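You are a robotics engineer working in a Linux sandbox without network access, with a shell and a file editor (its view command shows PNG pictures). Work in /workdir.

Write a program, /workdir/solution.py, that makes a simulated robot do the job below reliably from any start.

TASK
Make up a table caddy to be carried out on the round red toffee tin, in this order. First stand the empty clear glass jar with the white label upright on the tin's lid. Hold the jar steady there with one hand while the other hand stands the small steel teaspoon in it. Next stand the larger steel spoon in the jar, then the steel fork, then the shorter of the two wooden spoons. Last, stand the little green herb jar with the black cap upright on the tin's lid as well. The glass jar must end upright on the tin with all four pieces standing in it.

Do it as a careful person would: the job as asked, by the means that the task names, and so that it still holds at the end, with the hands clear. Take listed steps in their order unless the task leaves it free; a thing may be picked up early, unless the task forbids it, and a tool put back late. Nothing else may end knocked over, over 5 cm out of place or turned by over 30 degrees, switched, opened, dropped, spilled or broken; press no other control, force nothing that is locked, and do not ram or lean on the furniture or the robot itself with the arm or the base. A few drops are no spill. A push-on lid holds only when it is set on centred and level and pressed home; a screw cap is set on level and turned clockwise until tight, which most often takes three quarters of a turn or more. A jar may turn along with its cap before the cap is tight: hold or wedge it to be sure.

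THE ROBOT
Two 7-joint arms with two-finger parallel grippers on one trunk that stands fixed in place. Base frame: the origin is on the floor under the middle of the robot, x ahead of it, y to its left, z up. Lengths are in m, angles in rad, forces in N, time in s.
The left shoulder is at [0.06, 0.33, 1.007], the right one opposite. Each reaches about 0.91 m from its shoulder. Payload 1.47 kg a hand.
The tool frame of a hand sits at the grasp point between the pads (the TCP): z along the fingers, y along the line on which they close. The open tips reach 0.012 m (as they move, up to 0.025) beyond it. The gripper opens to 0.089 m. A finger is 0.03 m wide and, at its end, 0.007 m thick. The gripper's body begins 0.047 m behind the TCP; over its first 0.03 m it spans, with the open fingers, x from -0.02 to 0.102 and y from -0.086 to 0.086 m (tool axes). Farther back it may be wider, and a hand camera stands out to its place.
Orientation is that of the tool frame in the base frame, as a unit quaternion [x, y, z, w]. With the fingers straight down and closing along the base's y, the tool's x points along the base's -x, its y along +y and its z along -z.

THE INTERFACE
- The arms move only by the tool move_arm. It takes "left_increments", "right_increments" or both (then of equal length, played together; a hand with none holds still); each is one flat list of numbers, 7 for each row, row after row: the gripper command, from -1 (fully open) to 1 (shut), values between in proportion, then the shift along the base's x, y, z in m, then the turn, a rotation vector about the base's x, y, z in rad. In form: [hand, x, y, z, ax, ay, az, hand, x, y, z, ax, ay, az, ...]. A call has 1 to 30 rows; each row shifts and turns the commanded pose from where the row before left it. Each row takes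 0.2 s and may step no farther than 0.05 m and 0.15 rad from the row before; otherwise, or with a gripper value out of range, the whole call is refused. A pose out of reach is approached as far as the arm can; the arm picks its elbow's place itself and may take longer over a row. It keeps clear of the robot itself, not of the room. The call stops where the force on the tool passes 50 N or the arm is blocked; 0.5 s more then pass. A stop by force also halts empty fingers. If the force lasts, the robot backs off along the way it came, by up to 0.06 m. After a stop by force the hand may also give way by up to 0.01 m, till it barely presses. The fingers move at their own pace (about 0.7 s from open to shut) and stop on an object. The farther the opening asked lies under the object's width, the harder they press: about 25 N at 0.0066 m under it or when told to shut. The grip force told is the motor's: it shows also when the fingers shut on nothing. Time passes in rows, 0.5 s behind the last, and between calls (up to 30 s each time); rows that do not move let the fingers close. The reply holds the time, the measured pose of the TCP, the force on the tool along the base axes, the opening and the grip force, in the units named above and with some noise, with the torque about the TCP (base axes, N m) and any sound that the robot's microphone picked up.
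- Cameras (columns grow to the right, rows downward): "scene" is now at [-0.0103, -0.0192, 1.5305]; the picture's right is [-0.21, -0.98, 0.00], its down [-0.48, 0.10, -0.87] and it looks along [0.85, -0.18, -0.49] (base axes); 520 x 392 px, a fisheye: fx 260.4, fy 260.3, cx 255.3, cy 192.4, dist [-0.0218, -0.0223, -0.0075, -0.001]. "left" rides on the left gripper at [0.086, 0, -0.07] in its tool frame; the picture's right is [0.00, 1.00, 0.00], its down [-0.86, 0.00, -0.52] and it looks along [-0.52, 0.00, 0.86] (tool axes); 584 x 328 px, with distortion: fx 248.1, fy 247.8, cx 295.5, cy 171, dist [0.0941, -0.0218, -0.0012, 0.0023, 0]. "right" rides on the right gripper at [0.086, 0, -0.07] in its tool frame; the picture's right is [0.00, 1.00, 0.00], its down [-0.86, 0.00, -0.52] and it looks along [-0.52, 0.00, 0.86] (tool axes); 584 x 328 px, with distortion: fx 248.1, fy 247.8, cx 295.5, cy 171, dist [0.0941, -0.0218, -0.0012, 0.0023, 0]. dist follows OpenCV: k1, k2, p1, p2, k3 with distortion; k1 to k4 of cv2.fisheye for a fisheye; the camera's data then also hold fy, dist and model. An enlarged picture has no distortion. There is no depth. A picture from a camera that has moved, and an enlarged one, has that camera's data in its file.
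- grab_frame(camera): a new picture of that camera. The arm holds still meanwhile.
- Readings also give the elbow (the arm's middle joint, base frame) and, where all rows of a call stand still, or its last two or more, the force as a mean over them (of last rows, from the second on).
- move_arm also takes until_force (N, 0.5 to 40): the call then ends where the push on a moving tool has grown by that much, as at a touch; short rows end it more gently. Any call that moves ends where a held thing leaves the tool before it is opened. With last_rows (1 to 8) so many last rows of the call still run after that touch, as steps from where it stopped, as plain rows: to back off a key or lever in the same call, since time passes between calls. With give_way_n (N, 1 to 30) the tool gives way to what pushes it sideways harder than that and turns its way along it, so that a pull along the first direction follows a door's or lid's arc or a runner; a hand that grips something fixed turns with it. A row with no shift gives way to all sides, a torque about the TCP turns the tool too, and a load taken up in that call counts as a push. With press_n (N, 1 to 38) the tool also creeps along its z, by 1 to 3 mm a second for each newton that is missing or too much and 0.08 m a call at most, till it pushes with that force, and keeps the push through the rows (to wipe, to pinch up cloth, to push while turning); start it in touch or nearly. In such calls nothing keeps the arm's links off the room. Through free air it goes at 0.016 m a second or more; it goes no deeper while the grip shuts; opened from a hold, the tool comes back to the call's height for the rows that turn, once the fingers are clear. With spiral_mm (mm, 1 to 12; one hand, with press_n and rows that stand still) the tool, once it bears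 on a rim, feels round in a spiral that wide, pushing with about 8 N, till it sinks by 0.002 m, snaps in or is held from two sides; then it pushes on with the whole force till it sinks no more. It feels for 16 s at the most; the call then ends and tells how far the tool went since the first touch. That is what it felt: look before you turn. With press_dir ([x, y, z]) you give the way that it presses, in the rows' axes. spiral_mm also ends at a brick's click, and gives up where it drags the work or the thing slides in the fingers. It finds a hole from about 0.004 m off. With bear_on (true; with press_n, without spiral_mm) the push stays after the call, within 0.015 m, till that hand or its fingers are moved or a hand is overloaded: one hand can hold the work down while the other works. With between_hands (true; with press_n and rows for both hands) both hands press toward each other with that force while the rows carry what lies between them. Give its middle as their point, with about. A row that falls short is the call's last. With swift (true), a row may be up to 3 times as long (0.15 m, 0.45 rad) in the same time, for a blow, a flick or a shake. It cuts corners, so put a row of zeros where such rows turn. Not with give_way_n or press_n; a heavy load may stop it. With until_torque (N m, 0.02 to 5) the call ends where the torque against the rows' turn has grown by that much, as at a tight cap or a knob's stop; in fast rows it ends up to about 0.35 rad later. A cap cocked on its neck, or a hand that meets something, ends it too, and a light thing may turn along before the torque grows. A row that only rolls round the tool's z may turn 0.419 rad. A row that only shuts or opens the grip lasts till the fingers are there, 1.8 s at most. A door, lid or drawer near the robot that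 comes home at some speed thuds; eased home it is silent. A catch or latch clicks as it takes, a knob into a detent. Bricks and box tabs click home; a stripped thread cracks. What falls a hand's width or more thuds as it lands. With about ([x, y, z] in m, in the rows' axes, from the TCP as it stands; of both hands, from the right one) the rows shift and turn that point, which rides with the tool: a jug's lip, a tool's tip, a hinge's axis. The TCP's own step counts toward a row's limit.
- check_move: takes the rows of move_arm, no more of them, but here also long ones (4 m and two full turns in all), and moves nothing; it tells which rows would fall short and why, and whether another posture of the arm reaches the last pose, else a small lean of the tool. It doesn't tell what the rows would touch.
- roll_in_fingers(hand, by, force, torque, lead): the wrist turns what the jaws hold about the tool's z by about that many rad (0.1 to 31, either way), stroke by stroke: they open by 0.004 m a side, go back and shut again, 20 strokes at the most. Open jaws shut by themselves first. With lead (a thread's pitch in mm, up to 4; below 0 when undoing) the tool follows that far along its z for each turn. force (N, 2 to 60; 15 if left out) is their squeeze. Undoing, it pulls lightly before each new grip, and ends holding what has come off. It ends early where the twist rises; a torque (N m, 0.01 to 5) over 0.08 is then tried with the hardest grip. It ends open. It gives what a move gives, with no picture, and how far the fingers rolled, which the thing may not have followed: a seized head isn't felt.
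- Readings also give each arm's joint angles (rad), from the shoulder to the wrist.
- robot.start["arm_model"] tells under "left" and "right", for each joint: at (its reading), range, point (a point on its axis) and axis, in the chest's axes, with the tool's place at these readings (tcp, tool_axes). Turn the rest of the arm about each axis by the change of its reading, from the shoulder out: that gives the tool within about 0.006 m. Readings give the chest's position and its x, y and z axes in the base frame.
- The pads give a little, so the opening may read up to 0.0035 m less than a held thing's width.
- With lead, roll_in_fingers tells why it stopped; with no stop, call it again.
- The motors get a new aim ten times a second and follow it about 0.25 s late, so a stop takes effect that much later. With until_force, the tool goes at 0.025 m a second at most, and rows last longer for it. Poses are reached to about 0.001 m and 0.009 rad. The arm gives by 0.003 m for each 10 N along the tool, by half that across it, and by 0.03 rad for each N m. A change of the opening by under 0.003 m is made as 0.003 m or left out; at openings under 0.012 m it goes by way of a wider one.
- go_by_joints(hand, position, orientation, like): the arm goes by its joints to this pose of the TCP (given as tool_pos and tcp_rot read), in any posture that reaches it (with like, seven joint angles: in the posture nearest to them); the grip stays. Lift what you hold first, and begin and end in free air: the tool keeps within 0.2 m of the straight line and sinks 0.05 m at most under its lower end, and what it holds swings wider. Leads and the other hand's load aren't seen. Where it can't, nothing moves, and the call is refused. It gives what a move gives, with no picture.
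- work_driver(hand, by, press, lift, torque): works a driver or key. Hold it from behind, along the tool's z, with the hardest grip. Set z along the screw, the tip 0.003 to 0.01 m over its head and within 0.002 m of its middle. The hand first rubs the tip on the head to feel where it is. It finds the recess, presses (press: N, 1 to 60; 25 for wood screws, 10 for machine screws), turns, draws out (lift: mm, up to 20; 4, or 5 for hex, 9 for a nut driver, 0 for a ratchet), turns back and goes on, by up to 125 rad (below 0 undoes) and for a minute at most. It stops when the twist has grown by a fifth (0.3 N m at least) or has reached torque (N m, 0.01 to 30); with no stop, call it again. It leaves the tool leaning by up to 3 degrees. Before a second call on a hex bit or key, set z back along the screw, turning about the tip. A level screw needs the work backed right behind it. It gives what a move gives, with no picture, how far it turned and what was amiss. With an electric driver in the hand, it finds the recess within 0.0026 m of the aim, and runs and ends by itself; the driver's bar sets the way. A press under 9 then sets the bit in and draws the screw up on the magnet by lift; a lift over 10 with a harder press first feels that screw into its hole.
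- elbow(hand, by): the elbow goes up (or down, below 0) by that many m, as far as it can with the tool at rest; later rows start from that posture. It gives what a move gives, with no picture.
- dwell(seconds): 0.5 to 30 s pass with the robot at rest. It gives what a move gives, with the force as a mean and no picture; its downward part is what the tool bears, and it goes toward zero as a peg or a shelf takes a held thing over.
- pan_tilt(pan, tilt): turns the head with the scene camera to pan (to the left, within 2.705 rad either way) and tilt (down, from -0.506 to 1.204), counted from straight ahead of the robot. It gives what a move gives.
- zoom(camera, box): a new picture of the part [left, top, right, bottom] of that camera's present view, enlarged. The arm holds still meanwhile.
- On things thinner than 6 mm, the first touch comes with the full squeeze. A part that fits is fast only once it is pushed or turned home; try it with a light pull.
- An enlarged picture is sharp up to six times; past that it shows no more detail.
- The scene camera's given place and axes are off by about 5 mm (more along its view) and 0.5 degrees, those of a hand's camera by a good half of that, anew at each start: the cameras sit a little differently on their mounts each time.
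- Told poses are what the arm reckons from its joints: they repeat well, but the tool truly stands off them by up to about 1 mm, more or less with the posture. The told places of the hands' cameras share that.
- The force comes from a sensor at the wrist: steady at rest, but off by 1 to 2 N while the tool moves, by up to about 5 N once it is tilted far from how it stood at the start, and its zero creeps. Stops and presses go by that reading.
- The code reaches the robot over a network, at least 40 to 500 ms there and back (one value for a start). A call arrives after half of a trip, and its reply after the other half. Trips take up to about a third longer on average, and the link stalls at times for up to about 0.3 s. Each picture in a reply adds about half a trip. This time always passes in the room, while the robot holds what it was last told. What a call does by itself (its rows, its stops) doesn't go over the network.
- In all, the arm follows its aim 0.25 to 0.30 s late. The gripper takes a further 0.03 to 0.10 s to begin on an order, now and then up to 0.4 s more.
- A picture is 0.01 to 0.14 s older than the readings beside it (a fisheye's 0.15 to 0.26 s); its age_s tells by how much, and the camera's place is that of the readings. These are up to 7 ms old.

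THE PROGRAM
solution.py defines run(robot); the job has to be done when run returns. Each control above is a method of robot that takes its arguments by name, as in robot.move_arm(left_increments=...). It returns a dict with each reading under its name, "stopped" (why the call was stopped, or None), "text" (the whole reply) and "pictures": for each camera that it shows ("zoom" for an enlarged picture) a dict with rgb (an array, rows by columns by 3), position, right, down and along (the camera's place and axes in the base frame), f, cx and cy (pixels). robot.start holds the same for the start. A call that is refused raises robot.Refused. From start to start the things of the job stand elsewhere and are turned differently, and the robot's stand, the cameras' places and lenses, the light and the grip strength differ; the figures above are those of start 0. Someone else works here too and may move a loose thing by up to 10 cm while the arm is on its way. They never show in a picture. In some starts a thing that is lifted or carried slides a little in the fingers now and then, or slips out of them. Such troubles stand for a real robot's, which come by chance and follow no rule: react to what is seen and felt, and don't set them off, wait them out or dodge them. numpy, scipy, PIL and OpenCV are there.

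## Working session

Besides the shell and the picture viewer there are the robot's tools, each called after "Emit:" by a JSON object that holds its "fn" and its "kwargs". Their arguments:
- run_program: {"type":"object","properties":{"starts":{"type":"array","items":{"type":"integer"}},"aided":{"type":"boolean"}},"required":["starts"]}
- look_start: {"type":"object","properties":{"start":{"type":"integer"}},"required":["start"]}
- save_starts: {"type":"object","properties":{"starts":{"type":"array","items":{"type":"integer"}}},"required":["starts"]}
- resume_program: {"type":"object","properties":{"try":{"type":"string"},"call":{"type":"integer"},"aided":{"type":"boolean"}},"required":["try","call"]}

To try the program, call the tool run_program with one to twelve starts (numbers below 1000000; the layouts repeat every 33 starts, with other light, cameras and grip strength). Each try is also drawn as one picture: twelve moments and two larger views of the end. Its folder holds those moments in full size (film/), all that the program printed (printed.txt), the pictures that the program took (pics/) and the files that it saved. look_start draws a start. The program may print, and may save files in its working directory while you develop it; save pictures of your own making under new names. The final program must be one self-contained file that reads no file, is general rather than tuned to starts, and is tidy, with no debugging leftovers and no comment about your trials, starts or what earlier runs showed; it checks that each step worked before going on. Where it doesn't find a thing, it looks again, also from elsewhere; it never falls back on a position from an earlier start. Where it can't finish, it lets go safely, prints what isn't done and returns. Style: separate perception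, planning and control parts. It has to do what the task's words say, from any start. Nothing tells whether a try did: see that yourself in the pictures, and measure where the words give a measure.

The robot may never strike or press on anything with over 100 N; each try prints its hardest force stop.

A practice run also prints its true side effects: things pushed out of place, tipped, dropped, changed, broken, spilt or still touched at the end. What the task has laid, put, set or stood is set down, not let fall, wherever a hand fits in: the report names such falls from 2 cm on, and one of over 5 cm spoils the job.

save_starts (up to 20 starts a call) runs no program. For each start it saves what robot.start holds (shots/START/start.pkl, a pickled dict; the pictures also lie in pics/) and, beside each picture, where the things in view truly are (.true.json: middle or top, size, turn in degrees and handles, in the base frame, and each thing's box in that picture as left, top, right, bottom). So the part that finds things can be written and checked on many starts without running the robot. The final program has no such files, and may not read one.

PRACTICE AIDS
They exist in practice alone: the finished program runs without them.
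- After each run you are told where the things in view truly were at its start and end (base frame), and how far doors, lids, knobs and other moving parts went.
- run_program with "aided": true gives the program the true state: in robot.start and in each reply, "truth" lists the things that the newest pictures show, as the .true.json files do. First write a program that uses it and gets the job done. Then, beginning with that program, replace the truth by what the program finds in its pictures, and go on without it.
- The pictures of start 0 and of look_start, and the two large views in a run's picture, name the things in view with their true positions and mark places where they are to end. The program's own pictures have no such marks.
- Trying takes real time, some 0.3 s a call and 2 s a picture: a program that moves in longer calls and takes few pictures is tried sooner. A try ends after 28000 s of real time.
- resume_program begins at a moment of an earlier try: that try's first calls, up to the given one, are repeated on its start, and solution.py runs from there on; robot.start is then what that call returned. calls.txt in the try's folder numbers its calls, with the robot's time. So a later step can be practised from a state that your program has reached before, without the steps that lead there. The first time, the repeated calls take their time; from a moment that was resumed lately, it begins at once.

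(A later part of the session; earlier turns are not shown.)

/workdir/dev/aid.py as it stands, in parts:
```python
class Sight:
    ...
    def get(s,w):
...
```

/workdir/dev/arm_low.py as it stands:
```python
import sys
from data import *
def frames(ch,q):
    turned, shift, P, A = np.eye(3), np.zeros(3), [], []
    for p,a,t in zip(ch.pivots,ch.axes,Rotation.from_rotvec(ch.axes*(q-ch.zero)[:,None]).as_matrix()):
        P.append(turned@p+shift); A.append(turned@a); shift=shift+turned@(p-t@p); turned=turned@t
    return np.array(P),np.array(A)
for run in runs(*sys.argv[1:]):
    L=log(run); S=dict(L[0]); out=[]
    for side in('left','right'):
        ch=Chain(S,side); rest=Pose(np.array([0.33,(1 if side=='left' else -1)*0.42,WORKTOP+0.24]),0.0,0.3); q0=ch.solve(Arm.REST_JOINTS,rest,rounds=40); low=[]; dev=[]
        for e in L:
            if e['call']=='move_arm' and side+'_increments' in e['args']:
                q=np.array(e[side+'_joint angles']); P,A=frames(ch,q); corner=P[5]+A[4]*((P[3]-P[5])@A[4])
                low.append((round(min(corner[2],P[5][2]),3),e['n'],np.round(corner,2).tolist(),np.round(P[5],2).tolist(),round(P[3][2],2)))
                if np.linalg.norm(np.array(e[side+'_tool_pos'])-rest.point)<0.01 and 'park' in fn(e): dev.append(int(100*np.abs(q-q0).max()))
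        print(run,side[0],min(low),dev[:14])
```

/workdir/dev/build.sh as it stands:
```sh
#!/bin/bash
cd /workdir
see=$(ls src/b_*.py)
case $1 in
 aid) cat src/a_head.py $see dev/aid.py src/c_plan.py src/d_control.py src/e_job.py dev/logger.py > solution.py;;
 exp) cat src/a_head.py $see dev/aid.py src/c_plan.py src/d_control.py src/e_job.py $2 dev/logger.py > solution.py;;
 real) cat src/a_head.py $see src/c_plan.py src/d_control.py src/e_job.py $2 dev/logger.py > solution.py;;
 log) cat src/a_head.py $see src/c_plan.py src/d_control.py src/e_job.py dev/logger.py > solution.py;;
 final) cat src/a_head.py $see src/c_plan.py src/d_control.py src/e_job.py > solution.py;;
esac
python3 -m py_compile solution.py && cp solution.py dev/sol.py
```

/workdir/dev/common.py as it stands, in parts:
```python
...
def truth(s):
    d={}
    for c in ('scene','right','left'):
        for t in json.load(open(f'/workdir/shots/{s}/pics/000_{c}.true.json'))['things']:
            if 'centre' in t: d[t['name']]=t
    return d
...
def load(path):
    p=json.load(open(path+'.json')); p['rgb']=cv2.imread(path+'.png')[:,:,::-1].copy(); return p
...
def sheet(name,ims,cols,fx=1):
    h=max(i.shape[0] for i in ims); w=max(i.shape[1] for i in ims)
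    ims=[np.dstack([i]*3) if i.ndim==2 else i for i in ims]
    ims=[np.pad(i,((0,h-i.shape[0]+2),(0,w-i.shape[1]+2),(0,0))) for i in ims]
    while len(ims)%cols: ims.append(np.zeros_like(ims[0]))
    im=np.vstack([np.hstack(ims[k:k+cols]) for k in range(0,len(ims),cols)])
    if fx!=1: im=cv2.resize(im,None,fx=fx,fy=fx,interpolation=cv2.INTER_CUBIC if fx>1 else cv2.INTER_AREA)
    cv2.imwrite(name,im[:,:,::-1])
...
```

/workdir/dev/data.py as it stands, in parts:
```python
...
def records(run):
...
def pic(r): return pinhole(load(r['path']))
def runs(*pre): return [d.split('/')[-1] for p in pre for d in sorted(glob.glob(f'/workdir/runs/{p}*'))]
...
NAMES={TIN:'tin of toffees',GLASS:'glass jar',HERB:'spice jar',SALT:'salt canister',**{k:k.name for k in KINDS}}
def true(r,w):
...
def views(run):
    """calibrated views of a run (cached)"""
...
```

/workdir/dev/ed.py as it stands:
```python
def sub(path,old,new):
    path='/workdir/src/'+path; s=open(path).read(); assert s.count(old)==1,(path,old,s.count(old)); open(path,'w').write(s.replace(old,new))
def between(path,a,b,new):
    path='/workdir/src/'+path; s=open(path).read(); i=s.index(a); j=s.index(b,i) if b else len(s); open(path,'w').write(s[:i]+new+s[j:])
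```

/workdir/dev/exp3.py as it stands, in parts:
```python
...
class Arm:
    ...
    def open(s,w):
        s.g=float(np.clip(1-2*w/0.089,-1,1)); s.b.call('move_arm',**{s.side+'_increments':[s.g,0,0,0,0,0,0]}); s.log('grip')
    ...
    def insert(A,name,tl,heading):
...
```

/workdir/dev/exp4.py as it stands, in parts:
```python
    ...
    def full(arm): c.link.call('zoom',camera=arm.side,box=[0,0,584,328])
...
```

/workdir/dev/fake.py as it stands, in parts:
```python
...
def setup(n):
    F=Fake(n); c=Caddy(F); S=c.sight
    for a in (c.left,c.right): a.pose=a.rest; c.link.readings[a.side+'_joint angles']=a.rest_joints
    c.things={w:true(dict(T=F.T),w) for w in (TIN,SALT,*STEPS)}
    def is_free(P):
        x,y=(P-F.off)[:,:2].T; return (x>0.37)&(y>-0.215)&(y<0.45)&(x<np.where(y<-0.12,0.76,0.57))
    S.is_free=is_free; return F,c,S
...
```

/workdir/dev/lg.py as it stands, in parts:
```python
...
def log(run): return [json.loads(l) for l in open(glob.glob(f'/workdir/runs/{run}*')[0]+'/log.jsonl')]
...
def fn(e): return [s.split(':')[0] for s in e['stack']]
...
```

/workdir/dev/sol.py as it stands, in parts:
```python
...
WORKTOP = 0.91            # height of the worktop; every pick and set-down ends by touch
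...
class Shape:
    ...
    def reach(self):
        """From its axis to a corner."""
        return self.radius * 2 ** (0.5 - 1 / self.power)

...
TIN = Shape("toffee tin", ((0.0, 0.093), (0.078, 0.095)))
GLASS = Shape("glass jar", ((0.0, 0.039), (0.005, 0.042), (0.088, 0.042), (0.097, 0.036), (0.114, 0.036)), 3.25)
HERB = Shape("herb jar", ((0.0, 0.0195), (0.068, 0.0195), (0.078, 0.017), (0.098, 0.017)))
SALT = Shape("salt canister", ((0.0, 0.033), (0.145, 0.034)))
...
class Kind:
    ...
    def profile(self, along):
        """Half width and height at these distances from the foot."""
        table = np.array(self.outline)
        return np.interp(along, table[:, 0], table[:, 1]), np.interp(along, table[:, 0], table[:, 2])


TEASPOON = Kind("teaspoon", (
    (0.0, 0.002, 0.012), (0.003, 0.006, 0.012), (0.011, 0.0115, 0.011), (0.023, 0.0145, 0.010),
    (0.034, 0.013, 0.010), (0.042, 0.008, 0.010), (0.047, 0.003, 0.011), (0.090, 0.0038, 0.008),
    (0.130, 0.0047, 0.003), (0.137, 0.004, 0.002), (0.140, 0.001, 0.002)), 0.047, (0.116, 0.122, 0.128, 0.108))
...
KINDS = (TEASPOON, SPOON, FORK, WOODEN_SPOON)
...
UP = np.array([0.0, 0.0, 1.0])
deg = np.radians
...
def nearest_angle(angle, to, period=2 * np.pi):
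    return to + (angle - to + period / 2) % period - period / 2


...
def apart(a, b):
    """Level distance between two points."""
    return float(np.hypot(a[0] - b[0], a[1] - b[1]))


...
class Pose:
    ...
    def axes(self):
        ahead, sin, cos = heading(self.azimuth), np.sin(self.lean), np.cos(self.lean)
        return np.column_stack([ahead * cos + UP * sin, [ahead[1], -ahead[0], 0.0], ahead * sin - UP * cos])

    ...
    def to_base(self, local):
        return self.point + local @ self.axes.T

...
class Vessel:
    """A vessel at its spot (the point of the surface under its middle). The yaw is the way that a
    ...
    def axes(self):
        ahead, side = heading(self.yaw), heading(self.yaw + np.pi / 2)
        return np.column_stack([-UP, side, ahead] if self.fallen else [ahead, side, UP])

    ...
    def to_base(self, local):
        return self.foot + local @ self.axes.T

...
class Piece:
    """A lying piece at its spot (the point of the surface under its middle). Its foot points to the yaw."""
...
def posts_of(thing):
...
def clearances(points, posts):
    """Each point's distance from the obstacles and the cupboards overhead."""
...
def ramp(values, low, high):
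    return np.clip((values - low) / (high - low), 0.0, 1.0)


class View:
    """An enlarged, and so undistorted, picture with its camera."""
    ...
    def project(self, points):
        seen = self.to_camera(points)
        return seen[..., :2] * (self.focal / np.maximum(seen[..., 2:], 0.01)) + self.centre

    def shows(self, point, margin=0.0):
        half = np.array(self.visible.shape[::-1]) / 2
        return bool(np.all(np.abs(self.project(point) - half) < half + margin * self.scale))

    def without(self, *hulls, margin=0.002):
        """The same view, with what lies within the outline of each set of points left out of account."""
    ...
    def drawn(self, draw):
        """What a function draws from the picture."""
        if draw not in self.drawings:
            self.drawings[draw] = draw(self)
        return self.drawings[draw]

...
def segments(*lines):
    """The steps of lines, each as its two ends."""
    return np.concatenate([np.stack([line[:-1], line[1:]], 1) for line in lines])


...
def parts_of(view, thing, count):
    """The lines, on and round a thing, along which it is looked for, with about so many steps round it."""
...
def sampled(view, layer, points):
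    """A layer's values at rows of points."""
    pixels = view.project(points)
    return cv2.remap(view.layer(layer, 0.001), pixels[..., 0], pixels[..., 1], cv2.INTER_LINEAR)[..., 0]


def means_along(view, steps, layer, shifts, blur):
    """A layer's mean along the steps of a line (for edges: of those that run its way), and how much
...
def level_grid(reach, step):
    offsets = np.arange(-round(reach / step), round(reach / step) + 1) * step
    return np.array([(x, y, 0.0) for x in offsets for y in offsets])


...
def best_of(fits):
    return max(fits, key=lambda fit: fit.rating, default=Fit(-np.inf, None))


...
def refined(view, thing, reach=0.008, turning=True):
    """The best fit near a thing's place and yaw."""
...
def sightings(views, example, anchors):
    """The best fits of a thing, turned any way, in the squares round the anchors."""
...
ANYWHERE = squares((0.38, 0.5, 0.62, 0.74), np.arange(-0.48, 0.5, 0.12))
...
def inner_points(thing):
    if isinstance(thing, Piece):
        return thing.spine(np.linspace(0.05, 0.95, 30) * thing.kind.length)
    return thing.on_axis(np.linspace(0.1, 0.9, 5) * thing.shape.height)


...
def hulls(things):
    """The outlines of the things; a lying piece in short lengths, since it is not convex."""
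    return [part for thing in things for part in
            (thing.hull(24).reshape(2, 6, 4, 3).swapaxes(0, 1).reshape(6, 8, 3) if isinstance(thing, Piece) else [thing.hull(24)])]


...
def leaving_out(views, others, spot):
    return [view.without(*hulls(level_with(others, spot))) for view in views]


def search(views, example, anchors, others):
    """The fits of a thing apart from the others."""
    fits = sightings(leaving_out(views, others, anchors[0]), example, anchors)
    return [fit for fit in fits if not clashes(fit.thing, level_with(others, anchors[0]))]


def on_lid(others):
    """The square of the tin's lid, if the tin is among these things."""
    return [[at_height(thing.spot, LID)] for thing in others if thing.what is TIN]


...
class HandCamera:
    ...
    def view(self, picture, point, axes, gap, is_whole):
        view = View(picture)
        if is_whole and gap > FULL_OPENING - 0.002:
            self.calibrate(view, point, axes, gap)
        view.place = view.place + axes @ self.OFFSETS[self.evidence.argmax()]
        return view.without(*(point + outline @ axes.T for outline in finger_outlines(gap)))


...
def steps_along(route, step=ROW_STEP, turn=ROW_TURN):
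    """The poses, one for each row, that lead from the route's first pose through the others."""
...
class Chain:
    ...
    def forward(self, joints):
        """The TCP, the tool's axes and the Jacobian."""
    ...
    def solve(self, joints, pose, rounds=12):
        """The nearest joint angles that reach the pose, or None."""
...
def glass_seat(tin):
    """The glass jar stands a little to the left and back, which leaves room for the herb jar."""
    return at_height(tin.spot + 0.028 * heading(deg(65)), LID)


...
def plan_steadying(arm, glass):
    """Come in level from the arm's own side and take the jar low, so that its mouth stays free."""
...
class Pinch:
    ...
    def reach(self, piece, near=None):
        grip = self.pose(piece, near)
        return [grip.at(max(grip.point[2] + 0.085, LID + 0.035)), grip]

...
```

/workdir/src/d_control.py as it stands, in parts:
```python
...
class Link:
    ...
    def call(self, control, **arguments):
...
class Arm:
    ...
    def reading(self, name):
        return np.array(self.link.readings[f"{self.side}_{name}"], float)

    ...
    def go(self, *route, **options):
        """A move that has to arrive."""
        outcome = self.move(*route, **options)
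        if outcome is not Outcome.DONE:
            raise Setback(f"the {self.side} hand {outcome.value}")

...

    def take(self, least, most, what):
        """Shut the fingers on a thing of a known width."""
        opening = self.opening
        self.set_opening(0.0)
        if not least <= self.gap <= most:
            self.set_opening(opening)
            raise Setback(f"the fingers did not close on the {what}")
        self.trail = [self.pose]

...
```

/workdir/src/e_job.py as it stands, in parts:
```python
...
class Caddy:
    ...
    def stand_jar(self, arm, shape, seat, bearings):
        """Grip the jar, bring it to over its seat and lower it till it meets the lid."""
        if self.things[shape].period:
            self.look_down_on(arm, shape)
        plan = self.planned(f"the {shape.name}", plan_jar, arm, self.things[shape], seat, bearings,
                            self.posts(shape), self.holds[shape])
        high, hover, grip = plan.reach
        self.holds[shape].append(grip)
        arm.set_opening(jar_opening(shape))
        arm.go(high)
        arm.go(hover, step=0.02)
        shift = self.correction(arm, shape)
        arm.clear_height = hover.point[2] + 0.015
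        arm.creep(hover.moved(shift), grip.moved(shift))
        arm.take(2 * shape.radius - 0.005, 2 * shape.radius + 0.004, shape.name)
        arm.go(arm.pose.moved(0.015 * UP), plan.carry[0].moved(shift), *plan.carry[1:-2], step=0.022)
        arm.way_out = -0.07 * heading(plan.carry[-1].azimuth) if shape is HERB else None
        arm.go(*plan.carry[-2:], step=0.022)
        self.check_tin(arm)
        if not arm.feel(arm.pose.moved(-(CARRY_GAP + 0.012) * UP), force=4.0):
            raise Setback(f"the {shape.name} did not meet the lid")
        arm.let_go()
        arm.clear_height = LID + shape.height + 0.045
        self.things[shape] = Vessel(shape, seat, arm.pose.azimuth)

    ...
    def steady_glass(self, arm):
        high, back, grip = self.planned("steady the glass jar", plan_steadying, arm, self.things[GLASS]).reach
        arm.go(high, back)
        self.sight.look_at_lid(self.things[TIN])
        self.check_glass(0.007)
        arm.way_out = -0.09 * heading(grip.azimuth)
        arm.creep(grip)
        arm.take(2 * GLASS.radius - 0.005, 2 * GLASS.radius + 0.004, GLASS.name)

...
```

View /workdir/runs/017_start108/film.png

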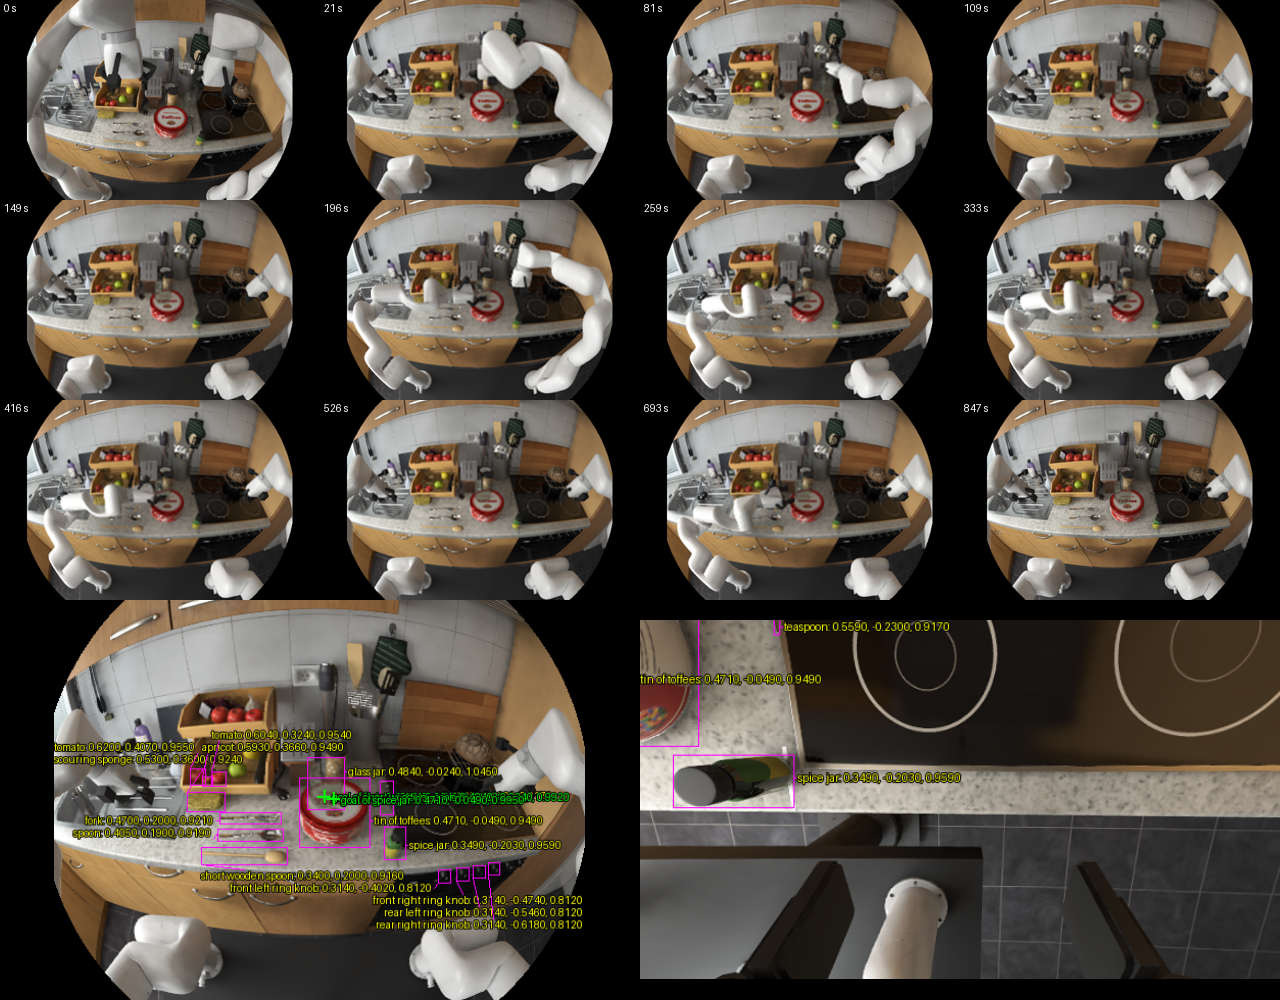

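```bash
cd /workdir/dev; cat > elb.py <<'E'
import os; os.environ['OMP_NUM_THREADS']='1'
import sys; argv=sys.argv; sys.argv=argv[:1]
from fake import *
from arm_low import frames
def null(ch,q,pose,amount):
    for _ in range(int(abs(amount)/0.03)):
        J=ch.forward(q)[2]; n=np.linalg.svd(J)[2][-1]; n*=np.sign(n[0])/np.abs(n).max(); q2=ch.solve(q+np.sign(amount)*0.03*n,pose)
        if q2 is None: break
        q=q2
    return q
def raised(ch,q,pose,z):
    for _ in range(60):
        e=frames(ch,q)[0][3,2]
        if e>=z: break
        J=ch.forward(q)[2]; n=np.linalg.svd(J)[2][-1]; n/=np.abs(n).max(); C=[c for c in (ch.solve(q+s*0.05*n,pose) for s in(1,-1)) if c is not None]
        b=max(C,key=lambda c:frames(ch,c)[0][3,2])
        if frames(ch,b)[0][3,2]<=e: break
        q=b
    return q
def lowest(ch,q,route):
    lo=(9,0)
    for p in steps_along(route):
        q=ch.solve(q,p)
        if q is None: return (np.nan,0),None
        e=frames(ch,q)[0][3]; lo=min(lo,(e[2],e[0]))
    return lo,q
if __name__=='__main__':
  for dev in(-0.3,0,0.3):
    A=[];B=[]
    for n in range(0,33,2):
        F,c,S=setup(n); T=c.things; a=c.left
        for yaw in(0,12,24):
            g=Vessel(GLASS,glass_seat(T[TIN]),deg(yaw)); q=null(a.chain,a.rest_joints,a.rest,dev); c.link.readings['left_joint angles']=q; p=plan_steadying(a,g)
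            if not p: A.append(np.nan); continue
            A.append(lowest(a.chain,q,[a.rest]+p.reach)[0][0])
            l1,q1=lowest(a.chain,q,[a.rest,p.reach[0]]); q1=raised(a.chain,q1,p.reach[0],1.27); l2,q2=lowest(a.chain,q1,p.reach); B.append((l1[0],l2[0]))
    print(dev,np.isnan(A).sum(),np.round(np.nanpercentile(A,[0,10,50,100]),3),'raised',np.isnan(B).sum(),np.round(np.nanpercentile(B,[0,10,50,100],axis=0).T,3).tolist())
E
python3 elb.py; python3 - <<'E'
import sys; sys.path.insert(0,'/workdir/dev')
from lg import *
import glob,os
for d in sorted(glob.glob('/workdir/runs/01[1-7]*')):
    run=d.split('/')[-1]
    try: L=log(run)
    except: continue
    o=[]
    for s in('left','right'):
        E=[(round(e[s+'_elbow'][2],2),round(e[s+'_elbow'][0],2),[x for x in fn(e) if x in('steady_glass','stand_glass','stand_herb','stand_piece','go_over','park')][:1]) for e in L if e['call']=='move_arm' and s+'_increments' in e['args']]
        if E and min(E)[0]<1.12: o.append((s[0],min(E)))
    if o: print(run,o)
E
```

```text
-0.3 0 [1.002 1.004 1.198 1.226] raised 0 [[1.112, 1.134, 1.199, 1.226], [1.221, 1.259, 1.279, 1.284]]
0 0 [1.063 1.068 1.074 1.111] raised 0 [[1.071, 1.096, 1.11, 1.15], [1.22, 1.256, 1.28, 1.283]]
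0.3 0 [1.011 1.025 1.041 1.119] raised 0 [[1.019, 1.035, 1.054, 1.133], [1.22, 1.255, 1.279, 1.284]]
014_start13 [('r', (1.11, -0.18, ['park']))]
014_start70 [('r', (1.09, 0.23, ['stand_glass']))]
015_start11 [('l', (1.09, 0.3, ['park']))]
015_start13 [('l', (1.08, 0.17, ['steady_glass']))]
015_start72 [('l', (1.05, 0.24, ['steady_glass']))]
016_start11 [('l', (1.08, 0.25, ['steady_glass']))]
016_start72 [('l', (1.04, 0.24, ['steady_glass']))]
017_start104 [('l', (1.1, 0.25, ['park'])), ('r', (1.11, -0.06, ['stand_herb']))]
017_start106 [('l', (1.03, 0.26, ['park']))]
017_start107 [('l', (1.06, 0.09, ['park']))]
017_start108 [('l', (1.04, 0.27, ['steady_glass']))]
```

```bash
cd /workdir/dev; cat > /tmp/e4.py <<'E'
import sys; sys.path.insert(0,'/workdir/dev')
from ed import *
sub('e_job.py','''        arm.go(high, back)
''','''        arm.go(high)
        arm.raise_elbow()
        arm.go(back)
''')
sub('d_control.py','''    def take(self, least''','''    def raise_elbow(self):
        """With the hand level and low, the elbow tends to sink toward the worktop."""
        rise = WORKTOP + 0.34 - self.reading("elbow")[2]
        if rise > 0.03:
            self.link.call("elbow", hand=self.side, by=float(rise))

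    def take(self, least''')
E
python3 /tmp/e4.py; ./build.sh log; rm -rf /tmp/views
cat > cand.py <<'E'
"""candidates (true and false) for the steel pieces with their per-view refined poses"""
import os; os.environ['OMP_NUM_THREADS']='1'; os.environ['OPENBLAS_NUM_THREADS']='1'
from data import *
import multiprocessing as mp
cv2.setNumThreads(1)
def same(t,f,tol=0.014): return t is not None and apart(t.spot,f.spot)<tol and abs(nearest_angle(f.yaw-t.yaw,0))<0.2
def sets(run):
    heads=[]; done=set(); last=-9
    for i,(r,v) in enumerate(V(run)):
        if r['cam']=='scene':
            if 'scan' in r['fn'] or (run<'012' and 'survey' in r['fn']): heads=(heads if r['n']==last+1 else [])+[i]; last=r['n']
            continue
        if (r['box'] and r['box'][0]>0): continue
        down=v.axes[2,2]<-0.99 and v.place[2]>1.2; hover='hover_over' in r['fn']
        if not(down or hover): continue
        T={w:true(r,w) for w in NAMES}; T={w:t for w,t in T.items() if t is not None}
        key=(hover,*np.round(v.place[:2]/0.05),*[tuple(np.round(t.spot/0.02)) for w,t in T.items() if apart(t.spot,v.place)<0.2])
        if key not in done and TIN in T: done.add(key); yield i,heads[:2],T,hover
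_V={}
def V(run):
    if run not in _V: _V.clear(); _V[run]=views(run)
    return _V[run]
def masked(run,idx,T,spot): return leaving_out([V(run)[i][1] for i in idx],[t for w,t in T.items() if isinstance(w,Shape)],spot)
def job(run):
    f=f'/tmp/cand/{run}.pkl'
    if os.path.exists(f): return
    out=[]
    for i,heads,T,hover in sets(run):
        r,v=V(run)[i]; ves=[t for w,t in T.items() if isinstance(w,Shape)]
        for k in KINDS[:3]:
            C=[]
            if hover:
                if k in T and v.shows(T[k].spot) and apart(T[k].spot,v.place)<0.2: C=[T[k]]
            else:
                areas=[[a for a in ANYWHERE if apart(a,v.place)<0.2]]+[l for l in on_lid(ves) if apart(l[0],v.place)<0.15 and k is TEASPOON]
                for A in areas:
                    C+=[f.thing for f in sorted(search([V(run)[j][1] for j in heads+[i]],Piece(k,np.zeros(3),0.0),A,ves),key=lambda f:-f.rating)[:7] if f.rating>3 and not same(T.get(k),f.thing,0.02)]
                if k in T and apart(T[k].spot,v.place)<0.2: C.append(T[k])
            for c in C:
                idx=[j for j in ([] if hover else heads)+[i] if V(run)[j][1].shows(c.spot,0.05)]
                fits=[refined(w,c) for w in masked(run,idx,T,c.spot)]
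                on=[w.name for w,t in T.items() if isinstance(w,Kind) and np.mean(clearances(inner_points(c),posts_of(t))<0.004)>0.45]
                out.append(dict(run=run,i=i,n=r['n'],kind=k.name,hover=hover,true=c is T.get(k),on=on,idx=idx,poses=[(f.thing.spot,f.thing.yaw) for f in fits],old=[f.rating for f in fits],off=apart(c.spot,v.place)))
    os.makedirs('/tmp/cand',exist_ok=True); pickle.dump(out,open(f,'wb')); print(run,len(out),sum(o['true'] for o in out),flush=True)
if __name__=='__main__':
    with mp.Pool(2) as p: p.map(job,[r for r in runs(*sys.argv[1:]) if r!='013_start3'],1)
E
time timeout 570 python3 cand.py 017 016 015 014 012 011 010 2>&1 | tr '\n' ';'
```

```text
017_start100 75 11;017_start101 144 15;017_start106 109 13;017_start104 200 23;017_start107 132 15;017_start108 177 14;016_start11 78 8;016_start19 155 18;016_start3 141 17;
real	9m30.062s
user	0m0.393s
sys	0m0.076s
```

```bash
cd /workdir/dev; nohup python3 cand.py 016 015 014 012 011 010 > /tmp/cand.log 2>&1 &
cd /workdir/dev; cat > feat.py <<'E'
"""section-wise features of the candidates"""
from cand import *
K=8
def sections(kind):
    """K sections: 3 on the head, 5 on the handle; each with left edge, right edge, middle"""
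    cuts=np.r_[np.linspace(0,kind.neck,4),np.linspace(kind.neck,kind.length,6)[1:]]; out=[]
    for a,b in zip(cuts,cuts[1:]):
        al=np.linspace(a,b,8); half,h=kind.profile(al)
        out.append([segments(np.stack([kind.length/2-al,s*half+m,h],-1)) for s,m in((-1,0),(1,0),(-0.4,0),(0.4,0),(-1,-0.007),(1,0.007))])
    for a,b in((-0.03,-0.005),(kind.length+0.005,kind.length+0.03)):
        al=np.linspace(a,b,8); half,h=kind.profile(al); half=np.full(8,0.004)
        out.append([segments(np.stack([kind.length/2-al,s*half+m,h],-1)) for s,m in((-1,0),(1,0),(-0.4,0),(0.4,0),(-1,-0.007),(1,0.007))])
    return out
LAY=(faint_edges,edges,busy,odd,dark,coloured,off_worktop)
def job2(run):
    f=f'/tmp/cand/{run}.pkl'; g=f'/tmp/cand/{run}.feat'
    if not os.path.exists(f) or os.path.exists(g): return
    C=pickle.load(open(f,'rb')); S={i:T for i,h,T,hv in sets(run)}; KK={k.name:k for k in KINDS}; z=np.zeros((1,3)); cache={}
    for c in C:
        k=KK[c['kind']]; sec=sections(k); F=[]; Q=[]; key=(c['i'],c['poses'][0][0][2]>0.95)
        if key not in cache: cache={key:{}}
        for j,(spot,yaw) in zip(c['idx'],c['poses']):
            if j not in cache[key]: cache[key][j]=masked(run,[j],S[c['i']],spot)[0]
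            v=cache[key][j]; p=Piece(k,spot,yaw)
            F.append([[[means_along(v,p.to_base(l),L,z,0.0006)[:,0] for L in LAY] for l in s] for s in sec])
            P=parts_of(v,p,120); Q.append({(part,L.__name__):means_along(v,P[part],L,z,0.0006)[:,0] for part in P for L in LAY+((cluttered,) if v.box is not None else ())})
        c['F']=np.array(F,np.float32); c['Q']=Q; c['head']=[V(run)[j][1].box is not None for j in c['idx']]
    pickle.dump(C,open(g,'wb'))
if __name__=='__main__':
    for r in runs(*sys.argv[1:]): job2(r)
E
time python3 feat.py 017 016_start11 016_start19 016_start3
```

```text
real	2m55.444s
user	1m49.596s
sys	0m1.737s
```

```bash
cd /workdir/dev; cat > an.py <<'E'
from feat import *
def loadall():
    return [c for f in sorted(glob.glob('/tmp/cand/*.feat')) for c in pickle.load(open(f,'rb'))]
def val(F,prior=0.5):
    """visible-normalised values, shrunk toward the prior where hidden"""
    return F[...,0]+prior*(1-F[...,1])
if __name__=='__main__':
  C=loadall()
  for k in KINDS[:3]:
    Cs=[c for c in C if c['kind']==k.name and not c['hover'] and not c['head'][-1]]
    T=[c for c in Cs if c['true']]; Fa=[c for c in Cs if not c['true'] and not c['on']]; On=[c for c in Cs if not c['true'] and c['on'] and k.name not in c['on']]
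    def weakest(c,j=-1):
        e=val(c['F'][j])[3:8,:4,0].mean(1); return e.min()
    print(k.name,len(T),len(Fa),len(On))
    for nm,S,rev in(('true',T,1),('false',Fa,-1),('on',On,-1)):
        print('  ',nm)
        for c in sorted(S,key=lambda c:rev*sum(c['old']))[:9 if nm!='on' else 4]: print('     ',c['run'],c['n'],np.round(c['old'],1),np.round(c['poses'][-1][0],2),'%.0f'%(np.degrees(c['poses'][-1][1])%360),'off%.2f'%c['off'],np.round(val(c['F'][-1])[:,:4,0].mean(1)*10).astype(int),c['on'])
E
python3 an.py
```

```text
teaspoon 50 258 133
   true
      017_start106 16 [1.  7.3] [ 0.49 -0.16  0.91] 177 off0.18 [5 5 3 7 3 6 8 6 5 5] ['teaspoon']
      016_start3 59 [ 0.6 10.1] [ 0.57 -0.21  0.91] 349 off0.00 [4 4 4 7 7 8 8 3 4 0] ['teaspoon']
      017_start108 16 [2.7 8.5] [ 0.48 -0.18  0.91] 1 off0.18 [ 5  5  1  5  6  9  6  5 -2  5] ['teaspoon']
      017_start106 18 [ 1.  10.9] [ 0.49 -0.16  0.91] 175 off0.03 [3 4 1 5 4 5 8 5 0 3] ['teaspoon']
      016_start19 148 [3.3 8.7] [ 0.61 -0.22  0.91] 346 off0.03 [6 6 1 5 8 9 8 4 8 0] ['teaspoon']
      017_start106 42 [ 0.7 11.5] [ 0.49 -0.16  0.91] 174 off0.01 [5 5 1 5 3 6 7 5 0 1] ['teaspoon']
      017_start104 21 [ 1.6 11.4] [ 0.53 -0.18  0.91] 358 off0.02 [ 4  5  2  2  8  8  8  4 -1  1] ['teaspoon']
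      016_start19 19 [3.9 9.1] [ 0.58 -0.18  0.91] 358 off0.06 [ 4  5  2  4  7  1  3  5 -1  1] ['teaspoon']
      017_start100 17 [-0.8 13.8] [ 0.53 -0.19  0.91] 359 off0.14 [5 6 1 9 9 5 4 8 0 2] ['teaspoon']
   false
      017_start108 272 [ 4.6 10.6] [ 0.65 -0.23  0.91] 172 off0.11 [1 4 3 7 9 9 7 2 3 2] []
      017_start104 205 [4.5 2.7 7.5] [0.57 0.13 0.91] 318 off0.08 [ 0 -1 -2  2  3  3  0  4  2 -1] []
      017_start108 156 [ 3.6 11.1] [ 0.66 -0.23  0.91] 171 off0.09 [4 6 6 5 9 9 7 5 3 3] []
      017_start104 46 [4.5 3.  7. ] [0.57 0.14 0.91] 318 off0.01 [ 0  0 -3  2  3  2  2  4 -1 -1] []
      017_start100 22 [4.2 2.5 7.6] [0.57 0.13 0.91] 318 off0.12 [-2  1 -2  1  3  3  1  4  0 -1] []
      017_start104 24 [4.6 2.8 6.7] [0.58 0.13 0.91] 318 off0.11 [-1  0 -2  0  3  3  0  3  2 -1] []
      017_start104 46 [4.6 2.2 7.3] [0.43 0.16 0.91] 306 off0.15 [-1  4  0  0 -1  1  2  3 -2  2] []
      017_start100 50 [4.1 2.6 7.4] [0.57 0.14 0.91] 317 off0.00 [-1  0 -2  2  3  2  2  4 -1 -1] []
      016_start11 21 [3.5 4.1 6.4] [0.57 0.08 0.91] 320 off0.16 [ 0  0 -1  2  3  2  0  3  2 -1] []
   on
      016_start11 21 [ 4.8  7.6 12.2] [0.46 0.12 0.91] 273 off0.10 [4 6 3 3 6 9 9 8 0 9] ['spoon']
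      017_start104 168 [ 3.6  8.  11.6] [0.46 0.17 0.91] 271 off0.02 [ 4  7  3  2  8  9 10  8 -3 10] ['spoon']
      017_start104 168 [ 3.6  8.  11.6] [0.46 0.17 0.91] 271 off0.02 [ 4  7  3  2  8  9 10  8 -3 10] ['spoon']
      017_start104 46 [ 3.4  8.  10.7] [0.46 0.17 0.91] 273 off0.13 [ 5  7  2  0  5  7  9  8 -3  6] ['spoon']
spoon 17 131 96
   true
      017_start100 44 [13.   7.1] [0.47 0.25 0.91] 93 off0.16 [5 5 5 5 8 8 8 6 5 0] ['spoon']
      017_start100 50 [12.9  7.3] [0.47 0.25 0.91] 93 off0.16 [5 5 5 6 9 8 8 6 5 0] ['spoon']
      017_start106 21 [12.   9.7] [0.4  0.19 0.91] 270 off0.10 [ 4  6  5  4  6  7  7  6  5 -1] ['spoon']
      017_start108 21 [11.7 11.8] [0.41 0.19 0.91] 270 off0.10 [5 5 4 4 7 9 8 8 4 0] ['spoon']
      017_start104 46 [13.1 11.2] [0.46 0.19 0.91] 271 off0.14 [ 5  5  2  3  7  9  8  5 -2  5] ['spoon']
      017_start106 74 [11.9 14.1] [0.41 0.19 0.91] 270 off0.01 [ 5  7  2  6  8  8  8  7 -1  0] ['spoon']
      016_start3 21 [ 9.8 16.8] [0.46 0.19 0.91] 269 off0.06 [6 7 5 7 9 8 8 7 0 0] ['spoon']
      017_start107 21 [ 8.8 18.5] [0.46 0.24 0.91] 268 off0.05 [5 8 4 9 9 9 9 8 1 0] ['spoon']
      016_start3 90 [ 9.7 18.1] [0.46 0.19 0.91] 270 off0.00 [6 8 4 9 9 9 9 8 0 0] ['spoon']
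   false
      017_start108 272 [ 3.  11.1] [ 0.68 -0.24  0.91] 175 off0.09 [2 6 5 9 9 9 7 6 5 2] []
      017_start108 272 [ 3.  11.1] [ 0.68 -0.24  0.91] 175 off0.09 [2 6 5 9 9 9 7 6 5 2] []
      017_start100 22 [4.3 7.2] [0.49 0.25 0.91] 117 off0.03 [4 4 0 3 2 3 4 6 1 1] []
      016_start11 21 [4.3 0.4 6.5] [0.43 0.14 0.91] 295 off0.11 [ 2  7  1  0  1  0  2  5 -1  2] []
      016_start19 148 [2.6 8. ] [ 0.72 -0.24  0.91] 174 off0.12 [2 2 6 9 9 7 6 4 2 1] []
      017_start104 109 [2.  8.5] [ 0.7  -0.24  0.91] 173 off0.12 [2 5 3 7 8 7 7 6 4 1] []
      017_start101 90 [2.3 1.8 6.3] [0.48 0.19 0.91] 249 off0.02 [ 4  6  1  1 -2  5  5  5 -1  3] []
      017_start104 136 [1.6 8.7] [ 0.71 -0.24  0.91] 174 off0.12 [3 4 3 8 8 8 9 5 3 2] []
      017_start104 168 [3.1 0.8 5.9] [0.49 0.18 0.91] 243 off0.03 [ 3  4  1  0  0  0  3  4 -2 -1] []
   on
      017_start101 112 [ 4.8 12.4] [0.51 0.27 0.91] 269 off0.00 [ 5  3  2  7  9  9 10  8  2  0] ['fork']
      017_start101 21 [ 3.9 12.6] [0.51 0.26 0.91] 269 off0.05 [4 3 3 8 9 9 9 8 2 0] ['fork']
      017_start101 90 [ 3.8 12.3] [0.51 0.27 0.91] 268 off0.09 [ 4  3  4  8  9  9 10  8  1  1] ['fork']
      016_start11 21 [-0.4  4.4 10.8] [0.52 0.15 0.91] 269 off0.07 [5 5 1 6 9 9 9 9 0 0] ['fork']
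fork 24 284 160
   true
      017_start108 21 [ 9.6 11.9] [0.47 0.2  0.91] 269 off0.04 [ 7  6  5  8  9  9  8  8 -1  0] ['fork']
      017_start106 21 [11.  10.6] [0.47 0.2  0.91] 269 off0.04 [ 7  5  5  8  7  7  7  6 -1  0] ['fork']
      017_start107 112 [ 6.6 15.8] [0.53 0.23 0.91] 90 off0.00 [ 8  7  5  9  9  9  8  8  0 -2] ['fork']
      016_start3 114 [ 6.7 16.4] [0.52 0.2  0.91] 269 off0.00 [7 7 6 9 8 9 8 8 0 0] ['fork']
      017_start106 96 [11.  12.6] [0.47 0.2  0.91] 269 off0.01 [ 6  6  5  8  7  9  7  8 -1  0] ['fork']
      016_start3 143 [ 6.8 16.9] [0.53 0.2  0.91] 269 off0.00 [8 7 6 9 9 9 9 8 1 1] ['fork']
      017_start107 21 [ 6.6 17.3] [0.53 0.23 0.91] 91 off0.03 [ 8  6  5  9  9  9  9  9  0 -2] ['fork']
      017_start104 46 [10.2 13.9] [0.52 0.2  0.91] 269 off0.09 [9 5 7 9 8 8 7 8 0 0] ['fork']
      017_start107 90 [ 6.5 17.6] [0.53 0.23 0.91] 90 off0.07 [ 8  5  6  9 10 10 10  8 -1 -3] ['fork']
   false
      017_start108 58 [ 2.5 14.4] [ 0.46 -0.23  0.91] 2 off0.10 [ 9  8  8  9  9 10 10  9  5  1] []
      017_start108 58 [ 2.5 14.4] [ 0.46 -0.23  0.91] 2 off0.11 [ 9  8  8  9  9 10 10  9  5  1] []
      016_start19 19 [ 2.1 13.6] [ 0.47 -0.44  0.91] 273 off0.27 [6 6 6 9 9 9 9 8 5 5] []
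      017_start108 272 [ 3.3 12.4] [ 0.67 -0.24  0.91] 181 off0.10 [ 7  5  7 10 10 10 10  9  6  8] []
      017_start108 272 [ 3.3 12.1] [ 0.67 -0.24  0.91] 181 off0.08 [ 7  6  8 10 10 10 10  9  7  8] []
      016_start19 19 [ 4.5 10.7] [ 0.46 -0.37  0.91] 94 off0.21 [6 6 6 8 9 9 8 7 3 6] []
      017_start107 21 [-3.8 18.8] [0.62 0.32 0.91] 268 off0.15 [ 8  8  8  9  9 10 10  8  5  9] []
      017_start107 112 [-5.  19.3] [0.62 0.31 0.91] 270 off0.11 [ 7  7  8  9  9 10 10  9 -3  9] []
      017_start107 112 [-5.  19.3] [0.62 0.31 0.91] 270 off0.11 [ 7  7  8  9  9 10 10  9 -3  9] []
   on
      017_start101 112 [ 7.2 14.1] [0.39 0.22 0.91] 270 off0.12 [ 6  6  6  9  9  9  9  8  5 -1] ['short wooden spoon']
      017_start106 21 [ 8.3 12.6] [0.34 0.23 0.91] 273 off0.16 [ 4  5  6  9  9  9  9  7 -1  1] ['short wooden spoon']
      017_start108 21 [ 7.6 13.1] [0.35 0.23 0.91] 272 off0.16 [ 3  6  7  9  9  9  9  8 -1  0] ['short wooden spoon']
      017_start101 21 [ 7.1 13. ] [0.4  0.23 0.91] 272 off0.11 [ 4  6  7  9  9  9  9  8 -3  2] ['short wooden spoon']
```

```bash
cd /workdir/dev; cat > /tmp/t5.py <<'E'
import sys; sys.path.insert(0,'/workdir/dev')
from data import *
ims=[]
def black(view): return ramp(view.drawn(surface).mean(2),-0.9,-1.3)
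def light(view): return 1-view.drawn(off_worktop)
for run in ['017_start100','017_start101','017_start104','017_start106','017_start107','017_start108','016_start11','016_start19','016_start3','016_start72']:
    R=[r for r in records(run) if 'scan' in r['fn']]; r=R[4]; v=View(pic(r)); T=[t for t in (true(r,w) for w in (TIN,SALT,HERB,GLASS)) if t]
    w=v.without(*hulls(T),margin=0.006)
    grid=(np.array([0.55,-0.15,WORKTOP])+level_grid(0.24,0.008)).reshape(61,61,3)
    rim=(sampled(w,black,grid)>0.5)&(maximum_filter(sampled(w,light,grid),5)>0.5)
    im=cv2.resize(v.rgb,(380,380)); k=380/v.rgb.shape[0]
    for p in v.project(grid[rim]): cv2.circle(im,tuple(int(x*k) for x in p),1,(255,0,255),-1)
    ims.append(im)
sheet('/tmp/a.png',ims,5)
E
python3 /tmp/t5.py; cat /tmp/cand.log | tr '\n' ';'
```

```text
(no output)
```

View /tmp/a.png

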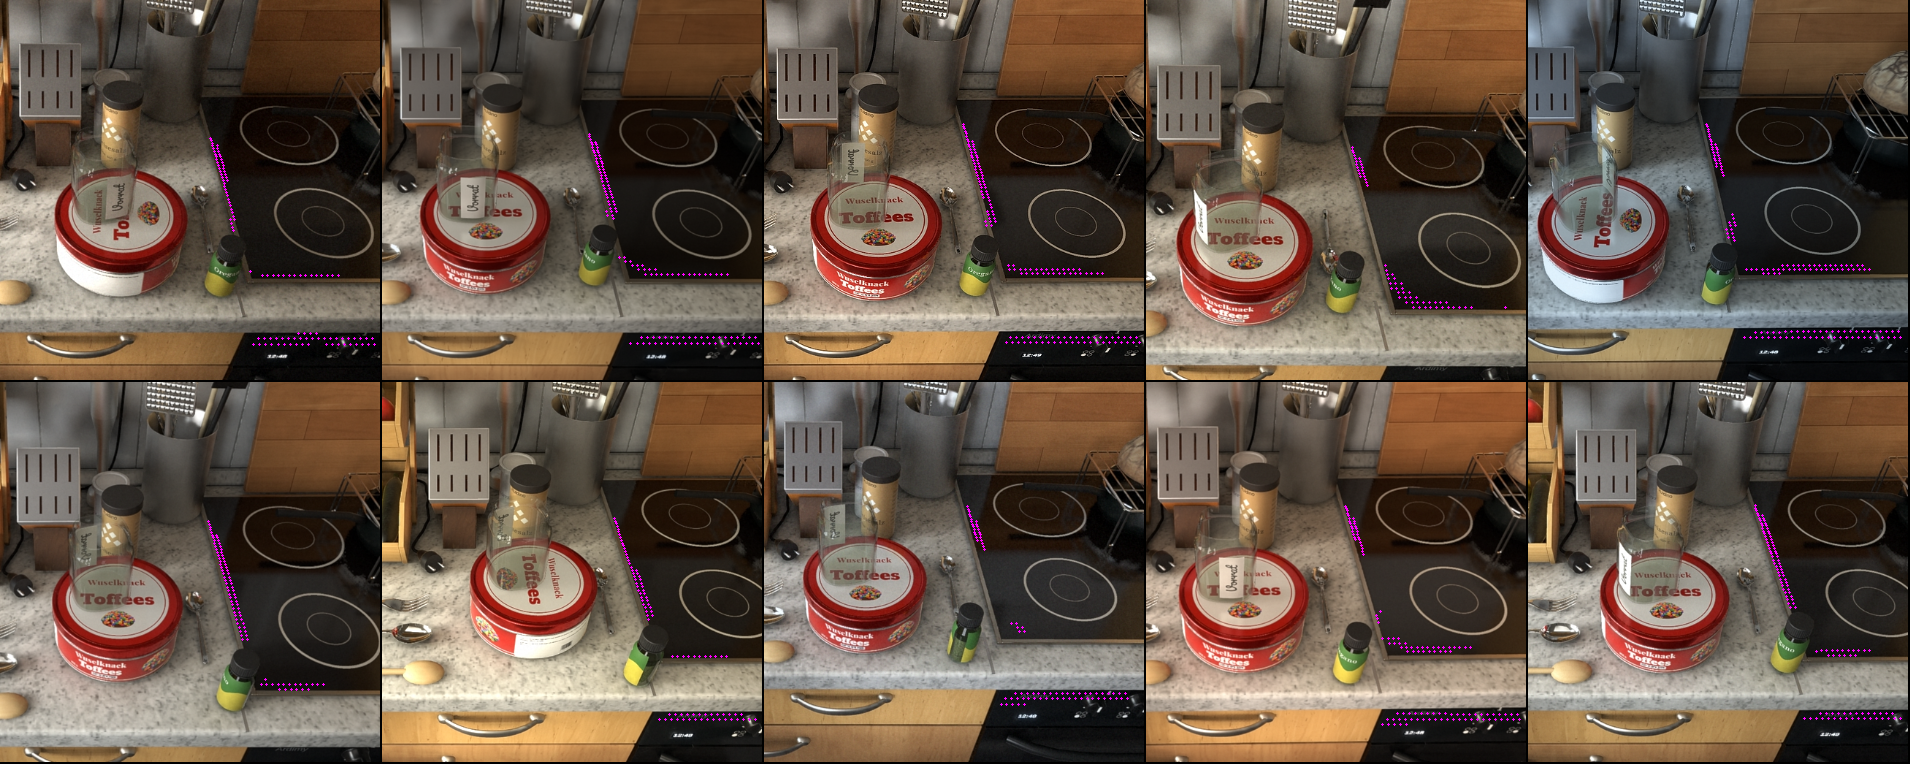

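```bash
cd /workdir/dev; cat > /tmp/t5.py <<'E'
import sys; sys.path.insert(0,'/workdir/dev')
from data import *
def brightness(view): return view.colour.mean(2)
for run in runs('017','016','015','014','011_start3','011_start4'):
    R=[r for r in records(run) if r['cam']=='scene' and r['box']]; r=R[0]; v=View(pic(r)); t=true(r,TIN)
    g=best_of(sightings([v],t,[t.spot])).thing; a,b=[(x.spot+0.078*UP-v.place)/np.linalg.norm(x.spot+0.078*UP-v.place) for x in (g,t)]
    v.axes=v.axes@Rotation.from_rotvec(np.cross(a,b)).as_matrix().T
    ys=np.arange(-0.34,-0.13,0.002); P=np.array([[(x,y,WORKTOP) for x in np.arange(0.45,0.75,0.005)] for y in ys])
    p=np.median(sampled(v,brightness,P),1); st=np.convolve(p,np.r_[np.ones(10),-np.ones(10)]/10,'valid'); i=st.argmax(); y=ys[i+10]-0.001
    oy=truth(int(run.split('start')[1])%33)['short wooden spoon']['centre'][1]-0.2
    j=np.argmin(abs(ys-(-0.235+oy)))
    print(run,'%.3f'%(y-oy),'%.2f'%st[i],np.round(p[j-8:j+9:2],1))
E
python3 /tmp/t5.py; cat /tmp/cand.log | tr '\n' ';'
```

```text
017_start100 -0.241 0.84 [-1.7 -1.7 -1.4 -1.  -0.9 -0.8 -0.7 -0.6 -0.5]
017_start101 -0.243 0.85 [-1.5 -1.5 -1.3 -0.8 -0.8 -0.7 -0.5 -0.5 -0.4]
017_start104 -0.241 0.95 [-1.6 -1.6 -1.5 -0.7 -0.6 -0.6 -0.5 -0.4 -0.4]
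017_start106 -0.243 0.63 [-1.2 -1.1 -1.  -0.5 -0.5 -0.6 -0.5 -0.4 -0.4]
017_start107 -0.237 0.84 [-1.2 -1.2 -1.3 -1.  -0.5 -0.5 -0.4 -0.2 -0.2]
017_start108 -0.241 0.81 [-1.4 -1.4 -1.4 -0.7 -0.6 -0.6 -0.5 -0.4 -0.4]
016_start11 -0.241 1.02 [-1.8 -1.7 -1.7 -1.  -0.9 -0.7 -0.5 -0.4 -0.4]
016_start19 -0.241 0.77 [-1.2 -1.2 -1.2 -0.7 -0.4 -0.5 -0.4 -0.2 -0.2]
016_start3 -0.241 0.72 [-1.2 -1.2 -1.1 -0.5 -0.5 -0.5 -0.3 -0.2 -0.2]
016_start72 -0.241 0.96 [-1.6 -1.6 -1.5 -0.9 -0.7 -0.7 -0.5 -0.4 -0.3]
015_start11 -0.241 1.03 [-1.7 -1.7 -1.7 -1.  -0.9 -0.7 -0.5 -0.4 -0.4]
015_start13 -0.241 1.09 [-1.6 -1.6 -1.4 -0.8 -0.6 -0.4 -0.3 -0.2 -0.2]
015_start19 -0.241 0.77 [-1.2 -1.2 -1.2 -0.6 -0.4 -0.5 -0.3 -0.2 -0.2]
015_start72 -0.241 0.96 [-1.6 -1.6 -1.5 -0.9 -0.7 -0.7 -0.5 -0.4 -0.3]
014_start13 -0.241 1.09 [-1.6 -1.6 -1.5 -0.8 -0.6 -0.4 -0.3 -0.2 -0.2]
014_start70 -0.243 0.72 [-1.3 -1.3 -1.1 -0.6 -0.6 -0.7 -0.5 -0.4 -0.4]
011_start36 -0.239 0.90 [-1.5 -1.5 -1.5 -1.  -0.7 -0.7 -0.5 -0.4 -0.3]
011_start38 -0.239 0.75 [-1.4 -1.4 -1.4 -1.  -0.6 -0.7 -0.7 -0.5 -0.5]
011_start41 -0.241 0.96 [-1.5 -1.5 -1.4 -0.8 -0.6 -0.5 -0.3 -0.2 -0.2]
011_start43 -0.243 0.83 [-1.3 -1.3 -1.1 -0.5 -0.5 -0.6 -0.4 -0.3 -0.2]
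011_start45 -0.239 0.88 [-1.4 -1.4 -1.4 -0.9 -0.6 -0.6 -0.5 -0.3 -0.3]
011_start48 -0.241 0.74 [-1.4 -1.4 -1.3 -0.8 -0.7 -0.8 -0.5 -0.5 -0.4]
016_start72 223 15;
```

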